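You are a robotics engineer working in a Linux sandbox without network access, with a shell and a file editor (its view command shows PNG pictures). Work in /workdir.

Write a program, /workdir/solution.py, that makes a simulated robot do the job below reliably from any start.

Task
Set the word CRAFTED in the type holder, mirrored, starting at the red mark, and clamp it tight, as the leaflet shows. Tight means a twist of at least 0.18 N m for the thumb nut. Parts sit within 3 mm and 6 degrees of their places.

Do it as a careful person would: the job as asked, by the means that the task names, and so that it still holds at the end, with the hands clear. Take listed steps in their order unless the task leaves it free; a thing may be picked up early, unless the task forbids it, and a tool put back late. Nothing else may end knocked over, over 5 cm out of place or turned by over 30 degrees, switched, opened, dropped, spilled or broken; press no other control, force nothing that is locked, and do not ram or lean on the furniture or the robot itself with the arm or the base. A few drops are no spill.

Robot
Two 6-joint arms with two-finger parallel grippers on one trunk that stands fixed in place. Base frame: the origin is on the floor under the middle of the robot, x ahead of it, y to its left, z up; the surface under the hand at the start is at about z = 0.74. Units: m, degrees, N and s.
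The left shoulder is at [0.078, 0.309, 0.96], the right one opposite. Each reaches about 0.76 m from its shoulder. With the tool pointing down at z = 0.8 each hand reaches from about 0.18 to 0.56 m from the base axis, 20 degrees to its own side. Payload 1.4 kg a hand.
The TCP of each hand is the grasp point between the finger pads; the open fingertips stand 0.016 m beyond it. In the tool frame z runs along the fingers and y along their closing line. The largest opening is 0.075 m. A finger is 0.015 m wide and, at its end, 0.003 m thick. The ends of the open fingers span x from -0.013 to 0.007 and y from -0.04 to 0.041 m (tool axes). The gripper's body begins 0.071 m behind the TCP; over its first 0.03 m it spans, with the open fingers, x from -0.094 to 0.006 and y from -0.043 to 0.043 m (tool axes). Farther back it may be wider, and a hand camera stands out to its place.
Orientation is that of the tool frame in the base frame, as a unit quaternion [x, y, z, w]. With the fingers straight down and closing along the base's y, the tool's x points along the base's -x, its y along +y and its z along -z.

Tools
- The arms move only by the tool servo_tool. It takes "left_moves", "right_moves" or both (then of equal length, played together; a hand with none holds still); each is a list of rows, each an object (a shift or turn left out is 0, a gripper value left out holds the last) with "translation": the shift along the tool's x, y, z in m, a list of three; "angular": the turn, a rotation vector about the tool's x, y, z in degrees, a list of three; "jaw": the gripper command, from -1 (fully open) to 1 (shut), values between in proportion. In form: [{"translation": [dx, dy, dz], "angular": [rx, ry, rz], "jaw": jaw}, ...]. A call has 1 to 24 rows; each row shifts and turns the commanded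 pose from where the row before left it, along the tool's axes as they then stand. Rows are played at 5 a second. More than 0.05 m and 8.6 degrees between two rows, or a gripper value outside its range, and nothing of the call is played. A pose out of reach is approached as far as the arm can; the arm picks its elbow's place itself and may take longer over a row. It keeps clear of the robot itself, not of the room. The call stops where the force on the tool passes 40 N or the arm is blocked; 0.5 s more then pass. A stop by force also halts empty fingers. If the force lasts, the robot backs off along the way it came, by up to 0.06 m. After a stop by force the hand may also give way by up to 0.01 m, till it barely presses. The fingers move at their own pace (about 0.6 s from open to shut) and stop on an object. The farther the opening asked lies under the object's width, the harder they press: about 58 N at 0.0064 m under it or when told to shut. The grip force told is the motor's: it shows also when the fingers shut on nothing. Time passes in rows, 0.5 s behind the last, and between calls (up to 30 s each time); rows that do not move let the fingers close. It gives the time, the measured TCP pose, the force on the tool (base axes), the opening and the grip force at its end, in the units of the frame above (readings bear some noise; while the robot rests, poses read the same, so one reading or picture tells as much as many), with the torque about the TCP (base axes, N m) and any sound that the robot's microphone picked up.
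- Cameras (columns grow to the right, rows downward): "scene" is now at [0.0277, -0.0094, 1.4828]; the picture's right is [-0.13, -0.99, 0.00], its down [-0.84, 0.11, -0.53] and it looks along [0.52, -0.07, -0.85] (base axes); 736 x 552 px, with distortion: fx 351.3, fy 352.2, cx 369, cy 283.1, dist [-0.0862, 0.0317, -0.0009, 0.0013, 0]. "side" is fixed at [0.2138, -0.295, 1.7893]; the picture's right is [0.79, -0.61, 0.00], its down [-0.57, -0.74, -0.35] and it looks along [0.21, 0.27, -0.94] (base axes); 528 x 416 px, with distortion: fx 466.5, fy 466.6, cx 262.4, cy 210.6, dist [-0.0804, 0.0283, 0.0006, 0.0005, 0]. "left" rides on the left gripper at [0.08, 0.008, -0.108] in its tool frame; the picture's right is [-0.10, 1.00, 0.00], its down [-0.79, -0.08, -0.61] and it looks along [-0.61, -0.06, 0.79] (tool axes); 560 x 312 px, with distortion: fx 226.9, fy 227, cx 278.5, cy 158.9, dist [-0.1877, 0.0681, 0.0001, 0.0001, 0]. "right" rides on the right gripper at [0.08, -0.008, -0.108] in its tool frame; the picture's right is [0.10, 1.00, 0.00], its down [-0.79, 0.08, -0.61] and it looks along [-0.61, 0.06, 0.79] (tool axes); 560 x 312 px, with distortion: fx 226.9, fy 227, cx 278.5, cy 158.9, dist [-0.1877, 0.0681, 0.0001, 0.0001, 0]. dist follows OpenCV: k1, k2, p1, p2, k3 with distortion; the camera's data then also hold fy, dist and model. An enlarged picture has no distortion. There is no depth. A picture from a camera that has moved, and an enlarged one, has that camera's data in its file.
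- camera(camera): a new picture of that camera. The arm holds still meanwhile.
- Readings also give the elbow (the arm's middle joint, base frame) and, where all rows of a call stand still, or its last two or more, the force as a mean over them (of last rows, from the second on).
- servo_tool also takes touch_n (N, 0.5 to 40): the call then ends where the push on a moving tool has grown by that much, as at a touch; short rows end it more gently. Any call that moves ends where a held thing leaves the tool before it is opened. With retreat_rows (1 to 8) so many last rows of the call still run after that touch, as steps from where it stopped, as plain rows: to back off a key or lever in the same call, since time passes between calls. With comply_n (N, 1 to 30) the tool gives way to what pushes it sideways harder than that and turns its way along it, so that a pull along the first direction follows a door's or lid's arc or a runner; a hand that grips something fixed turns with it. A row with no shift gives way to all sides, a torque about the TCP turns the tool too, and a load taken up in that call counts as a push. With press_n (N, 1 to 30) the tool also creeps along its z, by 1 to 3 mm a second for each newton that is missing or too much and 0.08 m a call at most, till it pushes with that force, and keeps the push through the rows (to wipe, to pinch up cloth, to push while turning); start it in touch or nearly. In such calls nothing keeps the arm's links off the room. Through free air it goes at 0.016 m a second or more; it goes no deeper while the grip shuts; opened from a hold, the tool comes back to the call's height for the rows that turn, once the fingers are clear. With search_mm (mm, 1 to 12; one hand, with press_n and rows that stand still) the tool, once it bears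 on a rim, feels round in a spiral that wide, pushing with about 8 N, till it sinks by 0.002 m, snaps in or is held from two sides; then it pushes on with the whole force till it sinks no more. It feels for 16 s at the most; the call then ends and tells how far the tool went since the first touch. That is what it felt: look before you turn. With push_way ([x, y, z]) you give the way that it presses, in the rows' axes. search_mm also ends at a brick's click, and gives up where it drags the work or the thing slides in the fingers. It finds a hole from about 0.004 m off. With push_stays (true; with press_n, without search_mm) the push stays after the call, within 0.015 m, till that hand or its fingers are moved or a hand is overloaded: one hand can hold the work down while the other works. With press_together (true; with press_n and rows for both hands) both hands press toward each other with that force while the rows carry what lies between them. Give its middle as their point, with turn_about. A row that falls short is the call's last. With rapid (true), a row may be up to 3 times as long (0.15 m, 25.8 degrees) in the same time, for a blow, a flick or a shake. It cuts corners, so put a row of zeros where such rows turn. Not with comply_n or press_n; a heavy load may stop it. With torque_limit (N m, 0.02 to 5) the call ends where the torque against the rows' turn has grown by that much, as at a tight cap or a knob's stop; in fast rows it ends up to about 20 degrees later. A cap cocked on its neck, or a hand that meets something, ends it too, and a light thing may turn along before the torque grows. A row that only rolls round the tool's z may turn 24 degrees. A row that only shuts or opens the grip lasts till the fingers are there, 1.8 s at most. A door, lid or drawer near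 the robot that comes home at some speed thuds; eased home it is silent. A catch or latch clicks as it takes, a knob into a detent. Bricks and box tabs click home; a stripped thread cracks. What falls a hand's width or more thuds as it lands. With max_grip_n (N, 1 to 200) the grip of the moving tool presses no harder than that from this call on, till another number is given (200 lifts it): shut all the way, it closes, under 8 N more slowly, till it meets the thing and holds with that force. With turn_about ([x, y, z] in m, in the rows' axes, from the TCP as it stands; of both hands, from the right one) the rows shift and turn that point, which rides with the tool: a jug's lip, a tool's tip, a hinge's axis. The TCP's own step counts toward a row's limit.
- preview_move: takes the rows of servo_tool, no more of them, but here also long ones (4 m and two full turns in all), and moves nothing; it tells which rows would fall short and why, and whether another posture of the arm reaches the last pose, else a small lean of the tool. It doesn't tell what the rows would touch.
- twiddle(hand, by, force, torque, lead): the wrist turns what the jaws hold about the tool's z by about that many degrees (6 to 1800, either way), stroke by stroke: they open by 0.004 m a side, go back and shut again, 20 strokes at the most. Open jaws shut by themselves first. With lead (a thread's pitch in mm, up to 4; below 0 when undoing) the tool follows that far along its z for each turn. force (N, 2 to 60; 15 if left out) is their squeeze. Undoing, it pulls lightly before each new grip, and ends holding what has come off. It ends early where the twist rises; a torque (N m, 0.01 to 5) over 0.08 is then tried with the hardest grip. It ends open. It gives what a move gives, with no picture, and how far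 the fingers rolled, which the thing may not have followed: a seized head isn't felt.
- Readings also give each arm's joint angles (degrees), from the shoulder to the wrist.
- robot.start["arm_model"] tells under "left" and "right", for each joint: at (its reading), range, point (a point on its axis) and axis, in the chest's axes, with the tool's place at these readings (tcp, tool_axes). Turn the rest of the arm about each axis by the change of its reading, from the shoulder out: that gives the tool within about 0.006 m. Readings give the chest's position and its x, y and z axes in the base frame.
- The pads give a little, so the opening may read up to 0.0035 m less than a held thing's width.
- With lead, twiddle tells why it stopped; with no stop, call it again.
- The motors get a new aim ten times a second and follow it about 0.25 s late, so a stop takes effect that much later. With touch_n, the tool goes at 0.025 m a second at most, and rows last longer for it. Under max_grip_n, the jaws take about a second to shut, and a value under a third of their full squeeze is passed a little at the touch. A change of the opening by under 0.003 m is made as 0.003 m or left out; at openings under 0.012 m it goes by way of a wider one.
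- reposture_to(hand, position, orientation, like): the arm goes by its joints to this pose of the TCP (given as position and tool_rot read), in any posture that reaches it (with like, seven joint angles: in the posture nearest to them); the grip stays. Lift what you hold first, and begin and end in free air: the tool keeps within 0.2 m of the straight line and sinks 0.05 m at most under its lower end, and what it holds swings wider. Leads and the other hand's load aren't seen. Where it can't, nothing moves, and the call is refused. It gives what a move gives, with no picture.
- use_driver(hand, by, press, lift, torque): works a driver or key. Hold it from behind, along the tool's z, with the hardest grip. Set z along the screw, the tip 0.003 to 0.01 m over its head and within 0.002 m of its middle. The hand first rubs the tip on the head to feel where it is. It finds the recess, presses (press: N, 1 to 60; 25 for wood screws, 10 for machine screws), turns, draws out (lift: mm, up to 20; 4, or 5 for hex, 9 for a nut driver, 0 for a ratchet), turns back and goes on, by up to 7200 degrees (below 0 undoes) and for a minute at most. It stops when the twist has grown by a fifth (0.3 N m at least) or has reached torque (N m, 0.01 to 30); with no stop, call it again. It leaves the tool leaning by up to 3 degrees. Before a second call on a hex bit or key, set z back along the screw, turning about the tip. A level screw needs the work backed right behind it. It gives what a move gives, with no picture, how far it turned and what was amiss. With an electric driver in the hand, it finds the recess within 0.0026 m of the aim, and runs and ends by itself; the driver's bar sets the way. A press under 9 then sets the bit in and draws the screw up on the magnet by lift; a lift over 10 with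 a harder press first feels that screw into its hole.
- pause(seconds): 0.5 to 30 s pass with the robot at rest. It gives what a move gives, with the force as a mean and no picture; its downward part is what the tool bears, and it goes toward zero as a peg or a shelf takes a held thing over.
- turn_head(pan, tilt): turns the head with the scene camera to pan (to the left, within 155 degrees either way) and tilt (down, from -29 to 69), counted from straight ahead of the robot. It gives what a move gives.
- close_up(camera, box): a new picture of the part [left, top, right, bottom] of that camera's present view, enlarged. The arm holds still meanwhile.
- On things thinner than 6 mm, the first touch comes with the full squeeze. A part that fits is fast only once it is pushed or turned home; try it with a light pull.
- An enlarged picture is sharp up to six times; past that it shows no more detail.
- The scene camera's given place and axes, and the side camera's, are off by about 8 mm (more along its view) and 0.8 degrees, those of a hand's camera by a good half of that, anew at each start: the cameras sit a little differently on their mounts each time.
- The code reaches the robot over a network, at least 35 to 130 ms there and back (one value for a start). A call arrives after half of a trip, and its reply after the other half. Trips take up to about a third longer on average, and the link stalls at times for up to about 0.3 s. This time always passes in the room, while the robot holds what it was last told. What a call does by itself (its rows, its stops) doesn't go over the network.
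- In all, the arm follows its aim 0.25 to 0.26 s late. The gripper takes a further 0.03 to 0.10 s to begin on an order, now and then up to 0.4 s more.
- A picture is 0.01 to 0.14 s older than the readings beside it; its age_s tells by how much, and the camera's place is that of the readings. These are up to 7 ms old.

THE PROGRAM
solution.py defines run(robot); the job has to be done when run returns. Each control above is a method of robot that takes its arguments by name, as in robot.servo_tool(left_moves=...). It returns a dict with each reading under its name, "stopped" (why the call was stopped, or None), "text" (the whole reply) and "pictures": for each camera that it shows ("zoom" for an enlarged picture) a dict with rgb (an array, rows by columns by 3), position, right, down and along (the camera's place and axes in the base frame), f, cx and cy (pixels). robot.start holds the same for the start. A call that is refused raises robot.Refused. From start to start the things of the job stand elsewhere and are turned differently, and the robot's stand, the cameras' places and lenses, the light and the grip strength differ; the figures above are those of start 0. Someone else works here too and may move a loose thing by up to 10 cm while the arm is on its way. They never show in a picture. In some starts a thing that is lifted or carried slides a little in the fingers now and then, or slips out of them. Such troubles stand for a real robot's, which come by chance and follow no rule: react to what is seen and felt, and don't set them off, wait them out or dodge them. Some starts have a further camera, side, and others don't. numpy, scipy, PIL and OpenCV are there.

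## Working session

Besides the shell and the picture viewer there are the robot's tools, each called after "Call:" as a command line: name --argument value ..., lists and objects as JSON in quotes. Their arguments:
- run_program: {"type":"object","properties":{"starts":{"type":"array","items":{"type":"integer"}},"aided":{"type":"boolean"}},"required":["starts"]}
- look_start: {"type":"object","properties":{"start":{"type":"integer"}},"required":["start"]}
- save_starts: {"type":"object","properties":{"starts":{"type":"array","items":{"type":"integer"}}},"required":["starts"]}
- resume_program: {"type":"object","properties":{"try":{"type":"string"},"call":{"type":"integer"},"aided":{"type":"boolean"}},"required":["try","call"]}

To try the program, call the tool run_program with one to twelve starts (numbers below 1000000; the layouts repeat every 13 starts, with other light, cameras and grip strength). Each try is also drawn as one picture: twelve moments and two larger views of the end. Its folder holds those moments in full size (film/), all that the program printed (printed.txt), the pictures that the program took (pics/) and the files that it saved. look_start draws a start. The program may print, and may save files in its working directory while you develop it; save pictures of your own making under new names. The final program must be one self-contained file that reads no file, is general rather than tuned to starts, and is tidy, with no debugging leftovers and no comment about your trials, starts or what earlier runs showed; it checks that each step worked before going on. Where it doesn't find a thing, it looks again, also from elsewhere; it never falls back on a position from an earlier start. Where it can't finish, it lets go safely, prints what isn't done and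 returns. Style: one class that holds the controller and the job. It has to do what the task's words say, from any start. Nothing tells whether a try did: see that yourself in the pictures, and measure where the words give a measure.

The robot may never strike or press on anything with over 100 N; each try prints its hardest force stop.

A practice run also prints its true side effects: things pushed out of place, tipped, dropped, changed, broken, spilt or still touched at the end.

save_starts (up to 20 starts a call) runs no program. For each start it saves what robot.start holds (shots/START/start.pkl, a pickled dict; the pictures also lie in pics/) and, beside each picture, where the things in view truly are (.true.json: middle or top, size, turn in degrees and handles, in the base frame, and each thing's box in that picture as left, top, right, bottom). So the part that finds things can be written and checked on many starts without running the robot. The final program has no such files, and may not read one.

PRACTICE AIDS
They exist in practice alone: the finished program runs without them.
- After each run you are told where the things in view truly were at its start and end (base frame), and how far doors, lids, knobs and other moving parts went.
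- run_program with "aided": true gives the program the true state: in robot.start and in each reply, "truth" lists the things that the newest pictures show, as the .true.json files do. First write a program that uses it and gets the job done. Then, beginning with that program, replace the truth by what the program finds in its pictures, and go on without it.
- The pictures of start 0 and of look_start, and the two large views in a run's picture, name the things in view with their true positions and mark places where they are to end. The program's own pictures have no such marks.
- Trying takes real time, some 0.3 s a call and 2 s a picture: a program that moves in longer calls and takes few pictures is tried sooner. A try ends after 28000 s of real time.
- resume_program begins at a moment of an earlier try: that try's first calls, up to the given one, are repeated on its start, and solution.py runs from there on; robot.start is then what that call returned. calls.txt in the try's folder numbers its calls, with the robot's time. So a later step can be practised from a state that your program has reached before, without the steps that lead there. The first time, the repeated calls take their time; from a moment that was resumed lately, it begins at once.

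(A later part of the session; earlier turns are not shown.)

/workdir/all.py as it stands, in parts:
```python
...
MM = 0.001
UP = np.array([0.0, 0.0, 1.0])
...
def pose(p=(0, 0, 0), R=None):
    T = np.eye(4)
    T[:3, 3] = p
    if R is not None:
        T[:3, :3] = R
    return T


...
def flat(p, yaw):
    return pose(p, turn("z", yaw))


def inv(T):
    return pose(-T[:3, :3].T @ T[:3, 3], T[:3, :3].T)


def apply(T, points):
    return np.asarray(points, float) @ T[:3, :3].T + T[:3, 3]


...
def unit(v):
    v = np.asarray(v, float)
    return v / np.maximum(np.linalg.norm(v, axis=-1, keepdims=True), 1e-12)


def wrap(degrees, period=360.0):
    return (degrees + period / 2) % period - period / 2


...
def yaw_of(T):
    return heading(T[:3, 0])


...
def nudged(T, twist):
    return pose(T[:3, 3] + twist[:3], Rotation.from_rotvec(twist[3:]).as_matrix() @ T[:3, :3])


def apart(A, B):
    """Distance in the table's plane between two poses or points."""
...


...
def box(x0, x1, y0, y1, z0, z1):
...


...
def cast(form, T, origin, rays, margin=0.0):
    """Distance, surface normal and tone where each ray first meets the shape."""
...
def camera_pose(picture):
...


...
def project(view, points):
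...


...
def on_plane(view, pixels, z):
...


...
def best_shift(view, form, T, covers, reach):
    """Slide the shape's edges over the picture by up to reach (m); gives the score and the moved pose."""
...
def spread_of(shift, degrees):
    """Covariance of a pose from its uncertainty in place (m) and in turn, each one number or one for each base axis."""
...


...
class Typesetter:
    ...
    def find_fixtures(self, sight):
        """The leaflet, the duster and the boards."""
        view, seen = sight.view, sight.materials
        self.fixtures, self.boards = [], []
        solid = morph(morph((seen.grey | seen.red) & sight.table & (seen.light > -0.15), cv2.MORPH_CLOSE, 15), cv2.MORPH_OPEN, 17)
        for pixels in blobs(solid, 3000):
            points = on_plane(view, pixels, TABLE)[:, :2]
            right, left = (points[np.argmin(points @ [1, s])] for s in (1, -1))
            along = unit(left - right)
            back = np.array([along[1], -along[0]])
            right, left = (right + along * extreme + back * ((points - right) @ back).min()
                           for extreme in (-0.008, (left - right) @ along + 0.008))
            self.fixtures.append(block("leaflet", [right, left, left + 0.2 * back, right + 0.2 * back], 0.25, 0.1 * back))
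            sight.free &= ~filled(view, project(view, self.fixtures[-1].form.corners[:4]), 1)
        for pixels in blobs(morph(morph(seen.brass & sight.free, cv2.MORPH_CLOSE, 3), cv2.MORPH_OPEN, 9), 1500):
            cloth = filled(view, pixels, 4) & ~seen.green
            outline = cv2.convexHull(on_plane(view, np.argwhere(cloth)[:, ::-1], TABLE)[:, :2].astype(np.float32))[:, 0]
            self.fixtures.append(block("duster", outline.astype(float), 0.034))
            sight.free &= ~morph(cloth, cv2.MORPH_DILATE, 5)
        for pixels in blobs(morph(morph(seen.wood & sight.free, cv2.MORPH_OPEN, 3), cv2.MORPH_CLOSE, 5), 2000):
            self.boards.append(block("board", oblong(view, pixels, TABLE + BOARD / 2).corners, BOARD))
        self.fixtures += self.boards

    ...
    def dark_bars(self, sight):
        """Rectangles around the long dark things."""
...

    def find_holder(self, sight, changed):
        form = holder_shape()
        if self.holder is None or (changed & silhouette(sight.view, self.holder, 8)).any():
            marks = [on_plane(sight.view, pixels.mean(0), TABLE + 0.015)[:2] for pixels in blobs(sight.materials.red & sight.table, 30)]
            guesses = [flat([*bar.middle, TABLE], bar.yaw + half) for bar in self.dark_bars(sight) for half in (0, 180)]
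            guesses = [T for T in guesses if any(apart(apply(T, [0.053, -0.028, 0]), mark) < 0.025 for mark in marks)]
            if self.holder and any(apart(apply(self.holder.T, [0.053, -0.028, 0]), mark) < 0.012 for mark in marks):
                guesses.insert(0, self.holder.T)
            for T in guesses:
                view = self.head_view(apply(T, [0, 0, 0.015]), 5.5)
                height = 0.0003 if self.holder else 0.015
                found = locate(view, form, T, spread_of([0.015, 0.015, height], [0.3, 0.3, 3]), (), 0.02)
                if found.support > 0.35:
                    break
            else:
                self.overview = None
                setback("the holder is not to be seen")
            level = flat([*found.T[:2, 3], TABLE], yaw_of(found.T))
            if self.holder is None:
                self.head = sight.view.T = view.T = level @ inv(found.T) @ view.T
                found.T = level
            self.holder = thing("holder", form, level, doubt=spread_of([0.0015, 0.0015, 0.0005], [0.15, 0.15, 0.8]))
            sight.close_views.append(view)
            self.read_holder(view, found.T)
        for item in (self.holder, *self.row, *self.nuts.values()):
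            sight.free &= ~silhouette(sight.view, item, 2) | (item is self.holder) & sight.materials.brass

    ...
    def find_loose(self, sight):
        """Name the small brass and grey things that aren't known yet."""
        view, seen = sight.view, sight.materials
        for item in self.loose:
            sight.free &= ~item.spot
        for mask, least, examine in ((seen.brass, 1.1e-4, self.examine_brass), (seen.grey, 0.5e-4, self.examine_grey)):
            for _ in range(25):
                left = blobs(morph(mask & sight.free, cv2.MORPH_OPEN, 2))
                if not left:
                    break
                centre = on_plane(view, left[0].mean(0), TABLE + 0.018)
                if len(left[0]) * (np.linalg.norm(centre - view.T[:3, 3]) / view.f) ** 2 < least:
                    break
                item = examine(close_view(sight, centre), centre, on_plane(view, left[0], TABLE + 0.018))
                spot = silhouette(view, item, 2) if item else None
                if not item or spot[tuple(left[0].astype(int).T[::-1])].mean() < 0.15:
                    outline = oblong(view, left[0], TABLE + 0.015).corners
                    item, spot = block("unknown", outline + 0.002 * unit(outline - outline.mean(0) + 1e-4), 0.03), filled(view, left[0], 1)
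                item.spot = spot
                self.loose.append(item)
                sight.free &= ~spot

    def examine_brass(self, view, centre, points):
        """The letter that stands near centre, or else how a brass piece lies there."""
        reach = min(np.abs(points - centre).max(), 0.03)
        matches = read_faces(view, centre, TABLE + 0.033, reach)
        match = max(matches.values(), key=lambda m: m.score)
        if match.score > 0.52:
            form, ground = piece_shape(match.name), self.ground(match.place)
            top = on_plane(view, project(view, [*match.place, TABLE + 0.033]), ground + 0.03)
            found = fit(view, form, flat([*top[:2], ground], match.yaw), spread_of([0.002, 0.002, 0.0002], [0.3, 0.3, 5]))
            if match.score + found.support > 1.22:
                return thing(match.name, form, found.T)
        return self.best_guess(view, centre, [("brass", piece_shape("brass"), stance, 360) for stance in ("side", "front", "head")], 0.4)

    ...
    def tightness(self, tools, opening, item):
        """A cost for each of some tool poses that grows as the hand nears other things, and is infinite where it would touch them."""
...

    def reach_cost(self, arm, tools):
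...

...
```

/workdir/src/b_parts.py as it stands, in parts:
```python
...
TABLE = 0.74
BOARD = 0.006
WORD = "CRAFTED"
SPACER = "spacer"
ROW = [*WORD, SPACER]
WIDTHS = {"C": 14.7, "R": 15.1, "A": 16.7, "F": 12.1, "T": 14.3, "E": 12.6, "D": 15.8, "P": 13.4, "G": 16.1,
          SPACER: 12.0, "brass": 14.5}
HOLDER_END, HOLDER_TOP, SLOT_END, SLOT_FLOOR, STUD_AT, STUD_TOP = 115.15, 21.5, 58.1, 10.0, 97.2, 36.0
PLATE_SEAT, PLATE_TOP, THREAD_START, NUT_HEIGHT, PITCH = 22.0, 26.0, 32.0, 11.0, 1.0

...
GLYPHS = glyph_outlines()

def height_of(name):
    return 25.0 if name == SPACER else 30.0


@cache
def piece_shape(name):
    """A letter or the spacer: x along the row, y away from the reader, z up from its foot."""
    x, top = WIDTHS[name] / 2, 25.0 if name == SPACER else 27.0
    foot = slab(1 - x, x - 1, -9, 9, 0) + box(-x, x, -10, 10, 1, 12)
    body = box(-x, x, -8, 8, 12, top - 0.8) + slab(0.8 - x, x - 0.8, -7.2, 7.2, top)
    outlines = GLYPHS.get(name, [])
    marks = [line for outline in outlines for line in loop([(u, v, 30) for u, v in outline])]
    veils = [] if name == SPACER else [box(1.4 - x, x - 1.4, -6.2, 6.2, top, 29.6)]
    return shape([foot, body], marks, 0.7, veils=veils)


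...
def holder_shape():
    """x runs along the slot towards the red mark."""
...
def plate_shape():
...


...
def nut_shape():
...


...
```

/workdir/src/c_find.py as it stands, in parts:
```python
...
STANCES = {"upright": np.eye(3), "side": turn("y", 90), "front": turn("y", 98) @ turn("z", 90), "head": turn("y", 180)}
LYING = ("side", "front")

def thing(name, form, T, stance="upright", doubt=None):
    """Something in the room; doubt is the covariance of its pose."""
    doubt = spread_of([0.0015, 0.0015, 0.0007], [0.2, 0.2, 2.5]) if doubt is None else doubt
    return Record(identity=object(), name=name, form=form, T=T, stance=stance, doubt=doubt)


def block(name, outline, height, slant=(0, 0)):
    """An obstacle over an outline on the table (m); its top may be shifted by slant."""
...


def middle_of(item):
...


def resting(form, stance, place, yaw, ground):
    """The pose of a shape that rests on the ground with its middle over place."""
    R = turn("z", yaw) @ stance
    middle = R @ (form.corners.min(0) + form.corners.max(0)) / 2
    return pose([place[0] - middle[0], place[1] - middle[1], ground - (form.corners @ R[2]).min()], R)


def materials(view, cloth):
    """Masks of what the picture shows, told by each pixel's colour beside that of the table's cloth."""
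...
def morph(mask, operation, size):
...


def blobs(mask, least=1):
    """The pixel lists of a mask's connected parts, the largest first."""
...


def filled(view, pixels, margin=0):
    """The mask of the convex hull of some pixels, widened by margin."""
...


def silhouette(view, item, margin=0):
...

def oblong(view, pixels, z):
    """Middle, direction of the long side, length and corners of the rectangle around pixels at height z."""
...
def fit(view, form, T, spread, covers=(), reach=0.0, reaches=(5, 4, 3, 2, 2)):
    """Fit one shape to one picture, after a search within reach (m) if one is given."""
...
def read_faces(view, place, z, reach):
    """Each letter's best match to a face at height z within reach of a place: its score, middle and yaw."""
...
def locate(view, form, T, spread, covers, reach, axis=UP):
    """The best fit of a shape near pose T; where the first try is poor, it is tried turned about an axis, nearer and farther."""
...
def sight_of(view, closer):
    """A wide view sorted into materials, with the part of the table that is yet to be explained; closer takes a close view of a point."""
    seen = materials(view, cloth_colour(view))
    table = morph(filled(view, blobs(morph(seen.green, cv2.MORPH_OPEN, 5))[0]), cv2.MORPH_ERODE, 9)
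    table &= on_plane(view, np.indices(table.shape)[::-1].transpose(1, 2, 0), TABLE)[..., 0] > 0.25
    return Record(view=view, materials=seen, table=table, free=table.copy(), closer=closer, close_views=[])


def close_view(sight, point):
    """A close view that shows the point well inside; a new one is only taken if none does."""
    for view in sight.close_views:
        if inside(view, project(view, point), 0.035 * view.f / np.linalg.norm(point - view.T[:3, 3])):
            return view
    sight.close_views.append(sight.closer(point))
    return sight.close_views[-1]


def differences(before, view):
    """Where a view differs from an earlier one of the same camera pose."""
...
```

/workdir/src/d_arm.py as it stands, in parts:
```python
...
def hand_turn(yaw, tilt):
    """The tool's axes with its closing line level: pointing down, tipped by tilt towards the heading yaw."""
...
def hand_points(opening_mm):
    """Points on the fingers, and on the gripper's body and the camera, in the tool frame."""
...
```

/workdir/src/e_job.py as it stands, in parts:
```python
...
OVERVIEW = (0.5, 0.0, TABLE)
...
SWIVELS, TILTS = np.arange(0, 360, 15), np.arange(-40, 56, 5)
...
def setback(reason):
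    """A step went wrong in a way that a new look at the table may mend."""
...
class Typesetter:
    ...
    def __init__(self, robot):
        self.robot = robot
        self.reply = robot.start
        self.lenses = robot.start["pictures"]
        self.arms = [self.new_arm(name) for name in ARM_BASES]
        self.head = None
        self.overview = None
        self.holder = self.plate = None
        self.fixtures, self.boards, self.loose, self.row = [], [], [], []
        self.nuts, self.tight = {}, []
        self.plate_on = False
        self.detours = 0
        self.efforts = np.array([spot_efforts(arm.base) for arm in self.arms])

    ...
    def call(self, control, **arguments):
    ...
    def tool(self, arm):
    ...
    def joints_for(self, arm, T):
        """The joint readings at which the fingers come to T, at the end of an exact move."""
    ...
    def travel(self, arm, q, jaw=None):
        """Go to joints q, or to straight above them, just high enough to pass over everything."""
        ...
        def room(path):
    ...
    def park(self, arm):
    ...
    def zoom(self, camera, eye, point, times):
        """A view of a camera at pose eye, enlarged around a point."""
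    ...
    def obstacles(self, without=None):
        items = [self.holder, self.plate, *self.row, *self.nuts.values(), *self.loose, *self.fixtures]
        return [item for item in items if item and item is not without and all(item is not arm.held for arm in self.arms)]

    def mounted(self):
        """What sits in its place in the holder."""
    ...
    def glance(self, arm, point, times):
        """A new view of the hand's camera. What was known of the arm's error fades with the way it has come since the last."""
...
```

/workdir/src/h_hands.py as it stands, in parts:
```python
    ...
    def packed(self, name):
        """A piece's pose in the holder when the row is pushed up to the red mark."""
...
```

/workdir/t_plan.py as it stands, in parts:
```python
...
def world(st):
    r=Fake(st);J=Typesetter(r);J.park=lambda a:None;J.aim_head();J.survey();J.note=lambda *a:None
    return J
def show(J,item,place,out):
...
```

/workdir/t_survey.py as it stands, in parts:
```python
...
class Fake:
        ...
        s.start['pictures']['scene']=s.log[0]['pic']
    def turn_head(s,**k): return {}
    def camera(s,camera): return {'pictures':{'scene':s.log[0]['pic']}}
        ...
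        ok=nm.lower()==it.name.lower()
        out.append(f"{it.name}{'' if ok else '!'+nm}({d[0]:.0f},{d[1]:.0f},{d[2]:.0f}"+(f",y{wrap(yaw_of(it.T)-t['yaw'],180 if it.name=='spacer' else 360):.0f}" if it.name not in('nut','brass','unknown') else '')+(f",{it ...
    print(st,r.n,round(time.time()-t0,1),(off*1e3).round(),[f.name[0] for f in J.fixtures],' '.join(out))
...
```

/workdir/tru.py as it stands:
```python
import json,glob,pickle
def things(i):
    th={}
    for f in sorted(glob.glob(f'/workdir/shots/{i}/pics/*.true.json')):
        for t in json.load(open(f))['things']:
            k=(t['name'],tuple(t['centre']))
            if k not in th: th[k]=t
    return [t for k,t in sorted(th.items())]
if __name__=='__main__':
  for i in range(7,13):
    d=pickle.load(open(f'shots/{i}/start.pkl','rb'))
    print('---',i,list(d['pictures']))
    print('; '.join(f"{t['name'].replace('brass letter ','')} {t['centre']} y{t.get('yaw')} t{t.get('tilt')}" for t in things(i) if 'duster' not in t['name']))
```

Call:
resume_program --try "019_start0" --call 623 --aided true

```text
start 0: the program ran to its end; ended at 1441 s after 126 calls; force stops 0; side effects: none; picture: runs/020_start0/film.png
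truly, at the start (base frame, m): type holder middle [0.501, -0.076, 0.758], turned -95.0 degrees; brass letter c middle [0.577, 0.231, 0.761], turned -21.0 degrees; brass letter r middle [0.648, 0.182, 0.755], turned -161.0 degrees; brass letter a middle [0.408, 0.007, 0.755], turned 15.0 degrees; brass letter f middle [0.655, 0.124, 0.755], turned 46.0 degrees; brass letter t middle [0.56, 0.11, 0.761], turned 84.0 degrees; brass letter e middle [0.415, 0.222, 0.755], turned -82.0 degrees; brass letter d middle [0.593, 0.165, 0.761], turned -85.0 degrees; blank spacer middle [0.657, -0.394, 0.752], turned -180.0 degrees; clamp plate middle [0.575, -0.335, 0.756], turned -90.0 degrees; thumb nut middle [0.505, -0.33, 0.751], turned 90.0 degrees; thumb nut middle [0.384, -0.284, 0.745], turned -113.0 degrees; clamp plate board middle [0.54, -0.335, 0.747], turned -90.0 degrees; yellow duster middle [0.541, 0.434, 0.75], its own corners [[0.682, 0.357, 0.741], [0.617, 0.542, 0.741], [0.438, 0.536, 0.743], [0.431, 0.359, 0.741]], 58% lying open; brass letter p middle [0.487, 0.165, 0.761], turned 88.0 degrees; brass letter g middle [0.54, 0.165, 0.761], turned -95.0 degrees
truly, at the end (base frame, m): type holder middle [0.5, -0.076, 0.758], turned -95.0 degrees; brass letter c middle [0.496, -0.127, 0.765], turned -96.0 degrees; brass letter r middle [0.498, -0.112, 0.765], turned -95.0 degrees; brass letter a middle [0.499, -0.096, 0.765], turned -95.0 degrees; brass letter f middle [0.501, -0.081, 0.765], turned -95.0 degrees; brass letter t middle [0.502, -0.068, 0.765], turned -95.0 degrees; brass letter e middle [0.504, -0.055, 0.765], turned -95.0 degrees; brass letter d middle [0.505, -0.041, 0.765], turned -95.0 degrees; blank spacer middle [0.506, -0.026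, 0.762], turned -95.0 degrees; clamp plate middle [0.502, -0.076, 0.764], turned 85.0 degrees; thumb nut middle [0.511, 0.02, 0.777], turned 53.0 degrees; thumb nut middle [0.492, -0.173, 0.771], turned 139.0 degrees; clamp plate board middle [0.54, -0.335, 0.747], turned -90.0 degrees; type holder leaflet middle [0.793, -0.041, 0.873], turned -94.0 degrees; brass letter p middle [0.487, 0.165, 0.761], turned 88.0 degrees; brass letter g middle [0.54, 0.165, 0.761], turned -95.0 degrees
[623 t1273] 15 108.4446 -71.5554
[642 t1299] 15 -1 16.1 0.0247 0.9/0.19/152 1.0/0.21/150 1.5/0.27/147 2.0/0.33/146 1.5/0.25/146 1.7/0.23/146 1.6/0.18/146 1.6/0.16/146 1.2/0.16/146 1.2/0.1/146 1.0/0.11/146 1.5/0.17/146 1.9/0.24/146 2.5/0.3/146 2.1/0.22/146 [-95.0, 146.0]
[644 t1301] [-95.0, 146.0]
[663 t1328] 25 -1 22.0 0.0248 1.5/0.13/146 1.6/0.17/146 2.3/0.25/146 2.6/0.34/146 2.8/0.37/144 2.6/0.32/144 2.7/0.31/144 2.4/0.32/144 2.5/0.23/144 1.9/0.1/144 1.5/0.12/144 1.7/0.18/144 2.0/0.2/144 2.3/0.21/144 2.5/0.29/144 [-95.0, 144.0]
[665 t1330] [-95.0, 144.0]
[684 t1356] 40 -1 34.3 0.0247 1.1/0.15/144 0.9/0.15/144 1.5/0.26/144 2.3/0.37/144 2.7/0.37/143 2.8/0.45/141 3.2/0.43/140 2.8/0.4/140 2.5/0.33/140 2.4/0.3/140 2.2/0.24/140 1.6/0.15/140 1.2/0.09/140 1.8/0.22/140 2.6/0.32/140 [-95.0, 140.0]
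[686 t1358] [-95.0, 140.0]
[705 t1384] 200 -1 58.4 0.0247 2.6/0.4/140 2.1/0.28/140 1.6/0.18/140 2.0/0.24/140 3.0/0.46/140 3.6/0.53/139 4.0/0.63/137 4.6/0.68/135 5.1/0.72/134 5.2/0.76/133 4.7/0.65/132 4.1/0.55/132 3.5/0.48/132 3.0/0.36/132 2.6/0.26/132 [-95.0, 132.0]
[707 t1386] [-95.0, 132.0]
[726 t1411] 200 1 58.5 0.0246 -1.5/-0.22/132 -1.0/-0.22/132 -1.4/-0.3/132 -2.6/-0.45/132 -3.7/-0.7/132 -3.9/-0.65/135 -3.5/-0.53/138 -2.8/-0.42/142 -2.4/-0.29/145 -2.0/-0.24/149 -1.4/-0.18/152 -1.3/-0.15/155 -1.2/-0.1/159 -1.0/-0.08/162 -1.1/-0.12/165 [-95.0, 165.0]
[728 t1413] [-95.0, 165.0]
[747 t1439] 200 -1 58.2 0.0247 0.9/0.12/163 1.0/0.11/160 1.0/0.17/157 1.3/0.15/154 1.6/0.21/151 2.0/0.28/149 2.3/0.34/146 2.6/0.41/143 3.4/0.48/141 3.6/0.52/139 3.3/0.43/139 2.7/0.35/139 2.0/0.25/139 1.8/0.21/139 2.5/0.33/139 [-95.0, 139.0]
[749 t1441] [-95.0, 139.0]
```

```bash
cd /workdir && cp -r src /tmp/src_before && cat > src/f_survey.py <<'E'

    # ------------------------------------------------------------ the survey of the table

    def head_view(self, point, times):
        return self.zoom("scene", self.head, point, times)

    def survey(self):
        """Park the arms and bring the list of things up to date; loose things that look unchanged are not examined again."""
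        for arm in self.arms:
            self.park(arm)
        if self.holder is None:
            self.call("turn_head", pan=(0, 15, -15)[self.stalls % 3], tilt=56)
            self.head, self.overview = camera_pose(self.call("camera", camera="scene")["pictures"]["scene"]), None
        view = self.head_view(OVERVIEW, 1.3)
        sight = sight_of(view, lambda point: self.head_view(point, 6))
        changed, self.overview = differences(self.overview, view), view
        self.loose = [item for item in self.loose if not (changed & silhouette(view, item, 2)).any()]
        close = self.find_holder(sight)
        self.find_fixtures(sight)
        if self.plate is None or self.on_holder(self.plate) or (changed & silhouette(view, self.plate, 4)).any():
            self.find_plate(sight, close)
        if self.plate and not self.on_holder(self.plate):
            self.read_row(close)
        self.read_studs(close)
        self.find_loose(sight)

    def find_fixtures(self, sight):
        """The leaflet, the duster and the boards."""
        view, seen, free = sight.view, sight.materials, sight.table & ~silhouette(sight.view, self.holder, 2)
        self.fixtures, self.boards = [], []
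        solid = morph(morph((seen.grey | seen.red) & free & (seen.light > -0.15), cv2.MORPH_CLOSE, 15), cv2.MORPH_OPEN, 17)
        for pixels in blobs(solid, 3000):
            points = on_plane(view, pixels, TABLE)[:, :2]
            right, left = (points[np.argmin(points @ [1, s])] for s in (1, -1))
            along = unit(left - right)
            back = np.array([along[1], -along[0]])
            right, left = (right + along * extreme + back * ((points - right) @ back).min()
                           for extreme in (-0.008, (left - right) @ along + 0.008))
            self.fixtures.append(block("leaflet", [right, left, left + 0.2 * back, right + 0.2 * back], 0.25, 0.1 * back))
            free &= ~silhouette(view, self.fixtures[-1], 1)
        for pixels in blobs(morph(morph(seen.brass & free, cv2.MORPH_CLOSE, 3), cv2.MORPH_OPEN, 9), 1500):
            cloth = filled(view, pixels, 4) & ~seen.green
            outline = cv2.convexHull(on_plane(view, np.argwhere(cloth)[:, ::-1], TABLE)[:, :2].astype(np.float32))[:, 0]
            self.fixtures.append(block("duster", outline.astype(float), 0.034))
            free &= ~morph(cloth, cv2.MORPH_DILATE, 5)
        for pixels in blobs(morph(morph(seen.wood & free, cv2.MORPH_OPEN, 3), cv2.MORPH_CLOSE, 5), 2000):
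            self.boards.append(block("board", oblong(view, pixels, TABLE + BOARD / 2).corners, BOARD))
        self.fixtures += self.boards

    def ground(self, place):
        """The height of the table, the board or the holder at a place."""
        supports = [self.holder, *self.boards, *[self.plate] * self.plate_on]
        return max(TABLE, *(1 - cast(item.form, item.T, [place[0], place[1], 1], -UP[None])[0][0] for item in supports))

    def footing(self, view, point, height):
        """Where a thing rests if a spot at this height over its foot is seen in line with a point."""
        for level in TABLE + np.array([SLOT_FLOOR * MM, PLATE_TOP * MM, HOLDER_TOP * MM, BOARD, 0]):
            place = on_plane(view, project(view, point), level + height) - height * UP
            if abs(self.ground(place) - level) < 0.002:
                break
        return place

    def on_holder(self, item, margin=0.01):
        x, y, _ = np.abs(apply(inv(self.holder.T), middle_of(item)))
        return x < HOLDER_END * MM + margin and y < 0.03 + margin

    def find_holder(self, sight):
        """Find the holder by its shape and its red mark. Gives a close view of it, whose pose is put right by it."""
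        form, mark = holder_shape(), [0.053, -0.028, 0]
        marks = [on_plane(sight.view, pixels.mean(0), TABLE + 0.015) for pixels in blobs(sight.materials.red & sight.table, 20)]
        guesses = [flat([*bar.middle, TABLE], bar.yaw + half) for bar in dark_bars(sight) for half in (0, 180)]
        guesses = [T for T in guesses if any(apart(apply(T, mark), point) < 0.025 for point in marks)]
        if self.holder:
            still = any(apart(apply(self.holder.T, mark), point) < 0.012 for point in marks)
            guesses.insert(0 if still else len(guesses), self.holder.T)
        for T in guesses:
            view = self.head_view(apply(T, [0, 0, 0.015]), 5.5)
            covers = [(item.form, T @ inv(self.holder.T) @ item.T) for item in self.mounted()] if self.holder else ()
            found = locate(view, form, T, spread_of([0.015, 0.015, 0.0003 if self.holder else 0.015], [0.3, 0.3, 3]), covers, 0.02)
            if found.support > 0.35:
                break
        else:
            self.holder, self.plate, self.plate_on, self.row, self.nuts = None, None, False, [], {}
            setback("the holder is not to be seen")
        level = flat([*found.T[:2, 3], TABLE], yaw_of(found.T))
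        view.T = level @ inv(found.T) @ view.T
        if self.holder is None:
            self.head = sight.view.T = view.T
        for part in self.mounted():
            part.T = level @ inv(self.holder.T) @ part.T
        self.holder = thing("holder", form, level, doubt=spread_of([0.0015, 0.0015, 0.0005], [0.15, 0.15, 0.8]))
        sight.close_views.append(view)
        return view

    def find_plate(self, sight, close):
        """Find the plate on its rails or elsewhere on the table, else seated on the holder or lying askew on it."""
        form, self.plate, self.plate_on = plate_shape(), None, False
        for bar in dark_bars(sight):
            if apart(bar.middle, self.holder.T) > 0.04 and not self.plate:
                ground = self.ground(bar.middle)
                T = flat([*bar.middle, ground + RAILS * (ground > TABLE)], wrap(bar.yaw + 90, 180) - 90)
                view = self.head_view(T[:3, 3], 5.5)
                sight.close_views.append(view)
                found = locate(view, form, T, spread_of([0.01, 0.01, 0.0001], [0.1, 0.1, 3]), (), 0.015)
                if found.support > 0.45:
                    self.plate = thing("plate", form, found.T, doubt=spread_of([0.002, 0.002, 0.003], [2, 2, 1]))
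                    self.plate_home = found.T
        if self.plate:
            return
        seat, covers = self.holder.T @ pose([0, 0, PLATE_SEAT * MM]), [(item.form, item.T) for item in self.row]
        seated = fit(close, form, seat, spread_of(0.0003, 0.2), covers, reaches=(3, 2, 2))
        askew = [locate(close, form, nudged(seat, [0, 0, 0.016, 0, 0, np.radians(angle)]), spread_of([0.02, 0.02, 0.002], [3, 3, 4]), (), 0.04)
                 for angle in range(-12, 13, 6) if seated.support < 0.5]
        best = max([seated, *askew], key=lambda found: found.support + 0.1 * (found is seated))
        if best.support > 0.3:
            self.plate_on = best is seated
            self.plate = thing("plate", form, seat if self.plate_on else best.T, doubt=spread_of([0.004, 0.004, 0.006], [5, 3, 1]))

    def read_row(self, view):
        """The pieces that stand in their places in the slot. A new one counts only if it is pushed well up to the others."""
        holder, known, self.row = self.holder.T, len(self.row), []
        for name in ROW:
            form, T = piece_shape(name), holder @ packed(name)
            if name in GLYPHS:
                matches = read_faces(view, apply(T, [-0.001, 0, 0]), T[2, 3] + 0.03, 0.003)
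                match = max(matches.values(), key=lambda m: m.score + 0.05 * (m.name == name))
                if match.name != name or match.score < 0.55 or abs(wrap(match.yaw - yaw_of(holder))) > 15:
                    break
                T = flat([*match.place, T[2, 3]], yaw_of(holder))
            covers = [(self.holder.form, holder), (plate_shape(), holder @ pose([0, 0, PLATE_SEAT * MM]))]
            covers += [(item.form, item.T) for item in self.row[-1:]]
            found = fit(view, form, T, spread_of([0.003, 0.003, 0.0001], [0.3, 0.3, 3]), covers, 0.003 * (name == SPACER))
            x, y, _ = apply(inv(holder @ packed(name)), found.T[:3, 3])
            play = 0.003 if len(self.row) < known or name == SPACER else min(0.0014 + 0.0004 * self.stalls, 0.0026)
            self.note2("row", name, round(found.support, 2), round(x * 1e3, 1), round(y * 1e3, 1))
            if found.support < 0.35 or abs(y) > 0.0013 or abs(x) > play:
                break
            self.row.append(thing(name, form, holder @ packed(name) @ pose([x, 0, 0])))

    def read_studs(self, view):
        """The nuts that sit on the studs."""
        self.nuts = {}
        for side in (1, -1) * self.plate_on:
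            fits = [fit(view, nut_shape(), self.holder.T @ pose([side * STUD_AT * MM, 0, z * MM]), spread_of([0.0002, 0.0002, 0.002], 0.3))
                    for z in (PLATE_TOP, PLATE_TOP + 3, THREAD_START)]
            found = max(fits, key=lambda result: result.support)
            self.note2("stud", side, round(found.support, 2), round((found.T[2, 3] - TABLE) * 1e3, 1))
            if found.support > 0.45 and found.T[2, 3] < TABLE + (THREAD_START + 2) * MM:
                self.nuts[side] = thing("nut", nut_shape(), found.T, doubt=spread_of([0.0002, 0.0002, 0.002], 0.5))

    def unexplained(self, sight):
        """The part of a view where a loose thing may yet be found."""
        view, seen = sight.view, sight.materials
        holder = silhouette(view, self.holder, 2)
        free = sight.table & (~holder | seen.brass | (seen.light > np.median(np.r_[seen.light[holder], 0]) + 0.5))
        for item in [*self.row, *self.nuts.values(), *self.loose, *self.fixtures[:-len(self.boards) or None]]:
            free &= ~silhouette(view, item, 2)
        if self.plate and not self.plate_on:
            free &= ~silhouette(view, self.plate, 2) | morph(seen.brass, cv2.MORPH_OPEN, 4)
        for x in (-STUD_AT, STUD_AT):
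            free &= ~filled(view, project(view, apply(self.holder.T, np.array(box(x - 3, x + 3, -3, 3, HOLDER_TOP, STUD_TOP)) * MM)), 2)
        for arm in self.arms:
            fingers, body = (apply(self.tool(arm), points) for points in hand_points(round(arm.opening / MM)))
            for points in np.split(fingers, 2) + [body] * arm.parked:
                free &= ~filled(view, project(view, points), 6)
        return free

    def find_loose(self, sight):
        """Name the small brass and grey things that aren't known yet."""
        view, seen, free = sight.view, sight.materials, self.unexplained(sight)
        for mask, least, examine in ((seen.brass, 1.1e-4, self.examine_brass), (seen.grey, 0.5e-4, self.examine_grey)):
            for _ in range(25):
                left = blobs(morph(mask & free, cv2.MORPH_OPEN, 2))
                if not left:
                    break
                centre = on_plane(view, left[0].mean(0), TABLE + 0.018)
                if len(left[0]) * (np.linalg.norm(centre - view.T[:3, 3]) / view.f) ** 2 < least:
                    break
                item = examine(close_view(sight, centre), centre, on_plane(view, left[0], TABLE + 0.018))
                if item and silhouette(view, item, 2)[tuple(left[0].astype(int).T[::-1])].mean() > 0.15:
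                    item.sure = item.stance == "upright" and item.support > 0.55 and not self.on_holder(item, 0.03)
                    free &= ~silhouette(view, item, 2)
                else:
                    outline = oblong(view, left[0], TABLE + 0.015).corners
                    item = block("unknown", outline + 0.002 * unit(outline - outline.mean(0) + 1e-4), 0.03)
                    free &= ~filled(view, left[0], 1)
                self.loose.append(item)

    def examine_brass(self, view, centre, points):
        """The letter that stands near centre, or else how a brass piece lies there."""
        reach = min(np.abs(points - centre).max(), 0.03)
        face = on_plane(view, project(view, centre), TABLE + 0.033)
        match = max(read_faces(view, (centre + face) / 2, face[2], reach).values(), key=lambda m: m.score)
        if match.score > 0.52:
            form, foot = piece_shape(match.name), self.footing(view, [*match.place, face[2]], 0.03)
            found = fit(view, form, flat(foot, match.yaw), spread_of([0.002, 0.002, 0.0002], [0.3, 0.3, 5]))
            if match.score + found.support > 1.22:
                return thing(match.name, form, found.T, support=max(match.score, found.support))
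        return self.best_guess(view, centre, [("brass", piece_shape("brass"), stance) for stance in (*LYING, "head")], 0.4)

    def examine_grey(self, view, centre, points):
        nut = self.best_guess(view, centre, kinds_of("nut")[:1], 0.35)
        if nut and nut.support > 0.55:
            return nut
        return self.best_guess(view, centre, kinds_of(SPACER)[:3], nut.support + 0.1 if nut else 0.4) or nut

    def best_guess(self, view, centre, kinds, least, reach=0.008, spread=spread_of([0.003, 0.003, 0.0002], [0.5, 0.5, 8])):
        """Try each kind (name, shape, stance) at all yaws near a point; the best fit, if its support is enough."""
        guesses = []
        for name, form, stance in kinds:
            height = np.ptp(form.corners @ STANCES[stance][2])
            foot = self.footing(view, centre, 0.7 * height)
            for yaw in range(0, 1 if (name, stance) == ("nut", "upright") else 360, 15):
                score, T = best_shift(view, form, resting(form, STANCES[stance], foot, yaw), (), reach)
                T = resting(form, STANCES[stance], self.footing(view, middle_of(thing(name, form, T)), height / 2), yaw)
                guesses.append((score, thing(name, form, T, stance)))
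        best = None
        for _, item in sorted(guesses, key=lambda guess: -guess[0])[:10]:
            found = fit(view, item.form, item.T, spread, reaches=(5, 4, 3, 2, 2) if reach < 0.01 else (10, 8, 6, 5, 4, 3, 2, 2))
            if found.support > least:
                best, least, item.T, item.support = item, found.support, found.T, found.support
        return best

    def inspect(self, item, name):
        """Look at a doubtful thing from close by, to tell whether it is the one named and how it rests."""
        centre = middle_of(item)
        tools = np.array([pose(centre + 0.035 * UP, hand_turn(yaw, tilt)) for yaw in SWIVELS for tilt in (0, 10, 20, 30, 40, 50)])
        tools[:, :3, 3] += 0.02 * tools[:, :3, 0] - 0.02 * tools[:, :3, 2]
        costs = np.array([self.reach_cost(arm, tools) for arm in self.arms]) + self.tightness(tools, 0.075, None)
        costs += np.abs(tools[:, 2, 0]) + np.cos(np.arange(len(tools)) * (1 + self.stalls)) * 0.2 * self.stalls
        a, k = np.unravel_index(costs.argmin(), costs.shape)
        found = None
        if np.isfinite(costs[a, k]):
            self.travel(self.arms[a], self.joints_for(self.arms[a], tools[k]), jaw=-1)
            view = self.glance(self.arms[a], centre, 2.2)
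            found = self.best_guess(view, centre, kinds_of(name), 0.45, 0.016, spread_of([0.006, 0.006, 0.005], [12, 12, 10]))
        if found is None:
            item.name, item.tried = "unknown", item.tried + [name]
            return
        if name in GLYPHS and found.stance == "upright":
            face = apply(found.T, [0, 0, 0.03])
            match = max(read_faces(view, face, face[2], 0.002).values(), key=lambda m: m.score)
            found = thing(match.name, piece_shape(match.name), found.T @ flat((0, 0, 0), 90 * round((match.yaw - yaw_of(found.T)) / 90)))
        found.sure, found.doubt = True, spread_of([0.0015, 0.0015, 0.0015], 3)
        self.loose = [other for other in self.loose if other is not item] + [found]

    def look_around(self):
        """Look over the table with the hands' cameras, for what the head doesn't show."""
        for arm in self.arms:
            for swing in (-35, -5, 25):
                self.travel(arm, np.array([swing * arm.outward, 20, 75, 55, 0, 0]), jaw=-1)
                ahead = self.tool(arm) @ arm.eye @ [0, 0, 0.2, 1]
                self.find_loose(sight_of(self.glance(arm, ahead[:3], 1.2), lambda point: self.glance(arm, point, 3)))
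            self.park(arm)

    def find(self, name, near):
        """The loose thing of this name that is nearest to a place; doubtful things are inspected until one is sure."""
        for looked_around in (False, True):
            alike = [name] + ["brass"] * (name in GLYPHS) + ["unknown"] + [SPACER, "nut"] * (name not in GLYPHS and looked_around)
            while candidates := [item for item in self.loose if item.name in alike and name not in item.tried]:
                item = min(candidates, key=lambda c: alike.index(c.name) + apart(middle_of(c), near) - self.on_holder(c) / 2)
                if item.sure and item.name in alike[:1] + ["brass"]:
                    return item
                if item.sure:
                    item.tried = item.tried + [name]
                else:
                    self.inspect(item, name)
            if not looked_around:
                self.look_around()
        self.overview = None
        return setback(f"the {name} is not to be seen")
E
python3 - <<'E'
s=open('/workdir/src/c_find.py').read()
s=s.replace('''def thing(name, form, T, stance="upright", doubt=None):
    """Something in the room; doubt is the covariance of its pose."""
    doubt = spread_of([0.0015, 0.0015, 0.0007], [0.2, 0.2, 2.5]) if doubt is None else doubt
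    return Record(identity=object(), name=name, form=form, T=T, stance=stance, doubt=doubt)
''','''def thing(name, form, T, stance="upright", doubt=spread_of([0.0015, 0.0015, 0.0007], [0.2, 0.2, 2.5]), support=0.0):
    """Something in the room. doubt is the covariance of its pose, tried lists the names that were found not to fit it."""
    return Record(identity=object(), name=name, form=form, T=T, stance=stance, doubt=doubt, support=support, sure=False, tried=[])


def kinds_of(name):
    """The ways in which a thing may rest, as (name, shape, stance). A letter that doesn't stand is just a brass piece of its width."""
    if name == "nut":
        return [(name, nut_shape(), stance) for stance in ("upright", "side")]
    fallen = ("brass", piece_shape("brass", WIDTHS[name])) if name in GLYPHS else (name, piece_shape(name))
    return [(name, piece_shape(name), "upright")] + [(*fallen, stance) for stance in (*LYING, "head")]
''')
s=s.replace('''def resting(form, stance, place, yaw, ground):
    """The pose of a shape that rests on the ground with its middle over place."""''','''def resting(form, stance, place, yaw):
    """The pose of a shape that rests with its middle over a place on the ground."""''')
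s=s.replace("ground - (form.corners @ R[2]).min()], R)","place[2] - (form.corners @ R[2]).min()], R)")
s=s.replace('''    """A wide view sorted into materials, with the part of the table that is yet to be explained; closer takes a close view of a point."""''','''    """A wide view sorted into materials, with the part that shows the table; closer takes a close view of a point."""''')
s=s.replace("table=table, free=table.copy(), closer","table=table, closer")
s=s.replace('''def close_view(''','''def dark_bars(sight):
    """Rectangles around the long dark things."""
    seen = sight.materials
    dark = morph((seen.red | ~seen.green & ~seen.brass & (seen.light < -0.12)) & sight.table, cv2.MORPH_OPEN, 3)
    bars = [oblong(sight.view, pixels, TABLE + 0.016) for pixels in blobs(dark, 500)]
    return [bar for bar in bars if 0.19 < bar.length < 0.3]


def close_view(''')
open('/workdir/src/c_find.py','w').write(s)

s=open('/workdir/src/b_parts.py').read()
s=s.replace("BOARD = 0.006\n","BOARD, RAILS = 0.006, 0.008\n")
s=s.replace('''def height_of(name):
    return 25.0 if name == SPACER else 30.0
''','''def packed(name):
    """A piece's pose in the holder when the row is pushed up to the red mark."""
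    before = sum(WIDTHS[other] for other in ROW[:ROW.index(name)])
    return pose(np.array([SLOT_END - before - WIDTHS[name] / 2, 0, SLOT_FLOOR]) * MM)
''')
s=s.replace("def piece_shape(name):","def piece_shape(name, width=None):").replace("x, top = WIDTHS[name] / 2, 25.0","x, top = (width or WIDTHS[name]) / 2, 25.0")
s=s.replace("PLATE_SEAT, PLATE_TOP, THREAD_START, NUT_HEIGHT, PITCH = 22.0, 26.0, 32.0, 11.0, 1.0","PLATE_SEAT, PLATE_TOP, THREAD_START, NUT_HEIGHT = 22.0, 26.0, 32.0, 11.0")
open('/workdir/src/b_parts.py','w').write(s)

s=open('/workdir/src/e_job.py').read()
s=s.replace('''        self.holder = self.plate = None
''','''        self.holder = self.plate = self.plate_home = None
''').replace('''        self.detours = 0
''','''        self.detours = self.stalls = 0
''')
s=s.replace('''        return [item for item in items if item and item is not without and all(item is not arm.held for arm in self.arms)]
''','''        items = [item for item in items if item and not (item.name == "unknown" and self.on_holder(item))]
        return [item for item in items if item is not without and all(item is not arm.held for arm in self.arms)]
''')
open('/workdir/src/e_job.py','w').write(s)
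E
sed -i 's/J.aim_head();//; s/J=Typesetter(r)/J=Typesetter(r);J.note2=lambda *a:None/' t_survey.py t_plan.py
sed -i "s/ if hasattr(it,'support') else ''/ if it.support else ''/" t_survey.py
python3 t_survey.py 0 3 5 6 7 8 9 10 11 12
```

```text
0 6 3.4 [  9. -10.] ['l', 'd', 'b', 'b'] holder(-1,0,1,y-0) plate(-1,-1,0,y-0) G(-1,1,-0,y1,s0.99) C(-1,1,-0,y-0,s0.82) D(-1,0,-0,y-0,s1.01) T(-1,0,-0,y1,s0.81) P(-1,1,-0,y0,s0.88) E(-1,1,-0,y-0,s1.02) F(-1,1,-0,y-0,s0.91) brass!a(-3,1,-0,head,t0,77/15.0,s0.49) F!r(-3,0,-0,y-0,s0.76) nut(-1,-1,0,s0.70) nut(-0,-1,1,s0.77) spacer(-0,-1,1,y1,s0.75)
3 8 4.0 [-7. 13.] ['l', 'd', 'b', 'b'] holder(-1,0,1,y-0) plate(-0,-1,0,y-0) brass!c(-2,-1,1,front,t98,93/2.0,s0.80) G!d(-48,9,-0,y-98,s0.98) E(-1,0,-0,y0,s0.94) F(-1,0,-0,y1,s0.82) T(-1,0,-0,y0,s0.77) D(-1,0,-0,y0,s0.77) P(-1,0,-0,y0,s0.87) A(-1,0,-0,y-1,s0.87) R(-1,-0,-0,y-0,s1.02) unknown!nut(-155,-193,10) nut(-1,-1,0,s0.72) spacer(-1,-0,0,y-1,s0.72)
5 6 3.1 [6. 8.] ['l', 'd', 'b', 'b'] holder(-1,0,1,y1) plate(1,0,0,y1) brass!e(-6,0,1,side,t90,134/-5.0,s0.69) G(-4,1,-0,y0,s1.00) C(-5,2,-0,y1,s0.84) F(-4,2,-0,y0,s0.91) D(-3,2,-0,y0,s1.05) P(-4,2,-0,y1,s0.89) A(-3,0,-0,y1,s0.98) R(-5,2,-0,y-0,s1.04) T(-3,1,-0,y-0,s0.76) nut(-1,0,0,s0.60) nut(1,-1,1,s0.73) spacer(3,-1,1,y1,s0.73)
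6 6 3.1 [-4.  1.] ['l', 'd', 'b', 'b'] holder(-1,0,1,y-0) plate(-2,-0,-0,y0) brass!t(-1,1,0,side,t90,-108/-155.0,s0.75) G(-1,1,-0,y-0,s0.98) A(-2,0,-0,y0,s0.93) E(-1,1,-0,y0,s0.91) R(-1,1,-0,y0,s1.02) P(-1,1,-0,y-0,s0.88) C(-1,1,-0,y0,s0.93) D(-1,2,-0,y-0,s1.04) F(-1,0,-0,y-0,s0.86) nut(-2,0,0,s0.57) spacer(-2,0,1,y0,s0.79)
7 7 3.2 [-5.  5.] ['l', 'd', 'b', 'b'] holder(-1,0,1,y-0) plate(-3,-1,-0,y0) G(-1,1,-0,y-0,s0.96) brass!t(-0,0,1,front,t98,-85/-174.0,s0.68) A(-0,1,-0,y-0,s0.92) E(0,0,-0,y-0,s0.92) C(0,0,-0,y-0,s0.83) P(-0,1,-0,y-0,s0.89) R(0,0,-0,y-0,s1.02) D(-0,-0,-0,y0,s1.02) F(-1,-0,-0,y0,s0.86) nut(-3,-0,0,s0.78) nut(-2,0,0,s0.74) spacer(-2,-1,1,y1,s0.74)
8 6 2.0 [ 5. 13.] ['l', 'd', 'b', 'b'] holder(-1,0,1,y-0) plate(-2,-1,0,y-0) G(0,0,-0,y-1,s0.97) brass!r(1,-0,-1,side,t90,6/-173.0,s0.74) D(0,-0,-0,y-1,s1.06) P(1,1,-0,y-1,s0.89) T(0,0,-0,y-1,s0.85) E(1,2,-0,y-0,s1.03) C(1,1,-0,y-0,s0.84) F(-0,-0,-0,y-0,s0.92) A(-0,1,-0,y-1,s0.95) nut(-2,1,0,s0.58)
9 6 3.5 [14.  4.] ['l', 'd', 'b', 'b'] holder(-1,0,1,y-0) plate(-3,-0,-0,y-1) brass!a(1,1,0,front,t98,-166/103.0,s0.53) T(0,0,-0,y-1,s0.80) E(2,3,-0,y-1,s1.00) P(1,1,-0,y-1,s0.87) P!f(-1,-1,-0,y1,s0.76) nut(-2,1,0,s0.52) spacer(-3,-0,1,y-1,s0.72)
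10 6 2.0 [10. -5.] ['l', 'd', 'b', 'b'] holder(-1,-0,1,y1) plate(5,1,-0,y2) G(-8,1,-0,y1,s1.00) T(-6,2,-0,y1,s0.77) A(-6,-1,-0,y1,s0.98) P(-8,0,-0,y1,s0.89) brass!r(-21,1,6,head,t98,114/-80.0,s0.64) C(-11,1,-0,y0,s0.79) F(-2,2,-0,y1,s0.90) E(-10,-1,-0,y1,s1.03) D(-8,5,-0,y-98,s0.83) nut(0,-3,0,s0.55)
11 8 3.8 [ -0. -11.] ['l', 'd', 'b', 'b'] holder(-1,-0,1,y-0) plate(-3,1,-0,y-0) brass!c(1,5,0,side,t90,62/80.0,s0.75) G(-0,2,-0,y0,s0.99) E(-1,2,-0,y0,s0.96) A(-1,1,-0,y1,s0.94) P(-1,2,-0,y0,s0.91) R(1,3,-0,y1,s0.95) T(-0,2,-0,y0,s0.80) G!d(1,3,-0,y-180,s0.72) F(-1,0,-0,y-1,s0.89) nut(-2,-0,0,s0.68) spacer(-1,2,1,y3,s0.76) nut(-2,1,0,s0.75)
12 8 3.8 [-10.   1.] ['l', 'd', 'b', 'b'] holder(-1,0,1,y-0) plate(-2,-1,0,y-0) E(2,1,-0,y-0,s1.02) C(1,1,-0,y-0,s0.90) G!p(53,4,-0,y176,s0.99) P(0,1,-0,y-1,s0.90) A(-0,1,-0,y-0,s0.93) T(0,1,-0,y-1,s0.78) R(2,-0,-0,y-0,s0.89) D(2,-0,-0,y-0,s1.03) F(0,-0,-0,y-1,s0.88) spacer(-1,1,1,y0,s0.69) nut(-5,-2,-3,s0.35)
```

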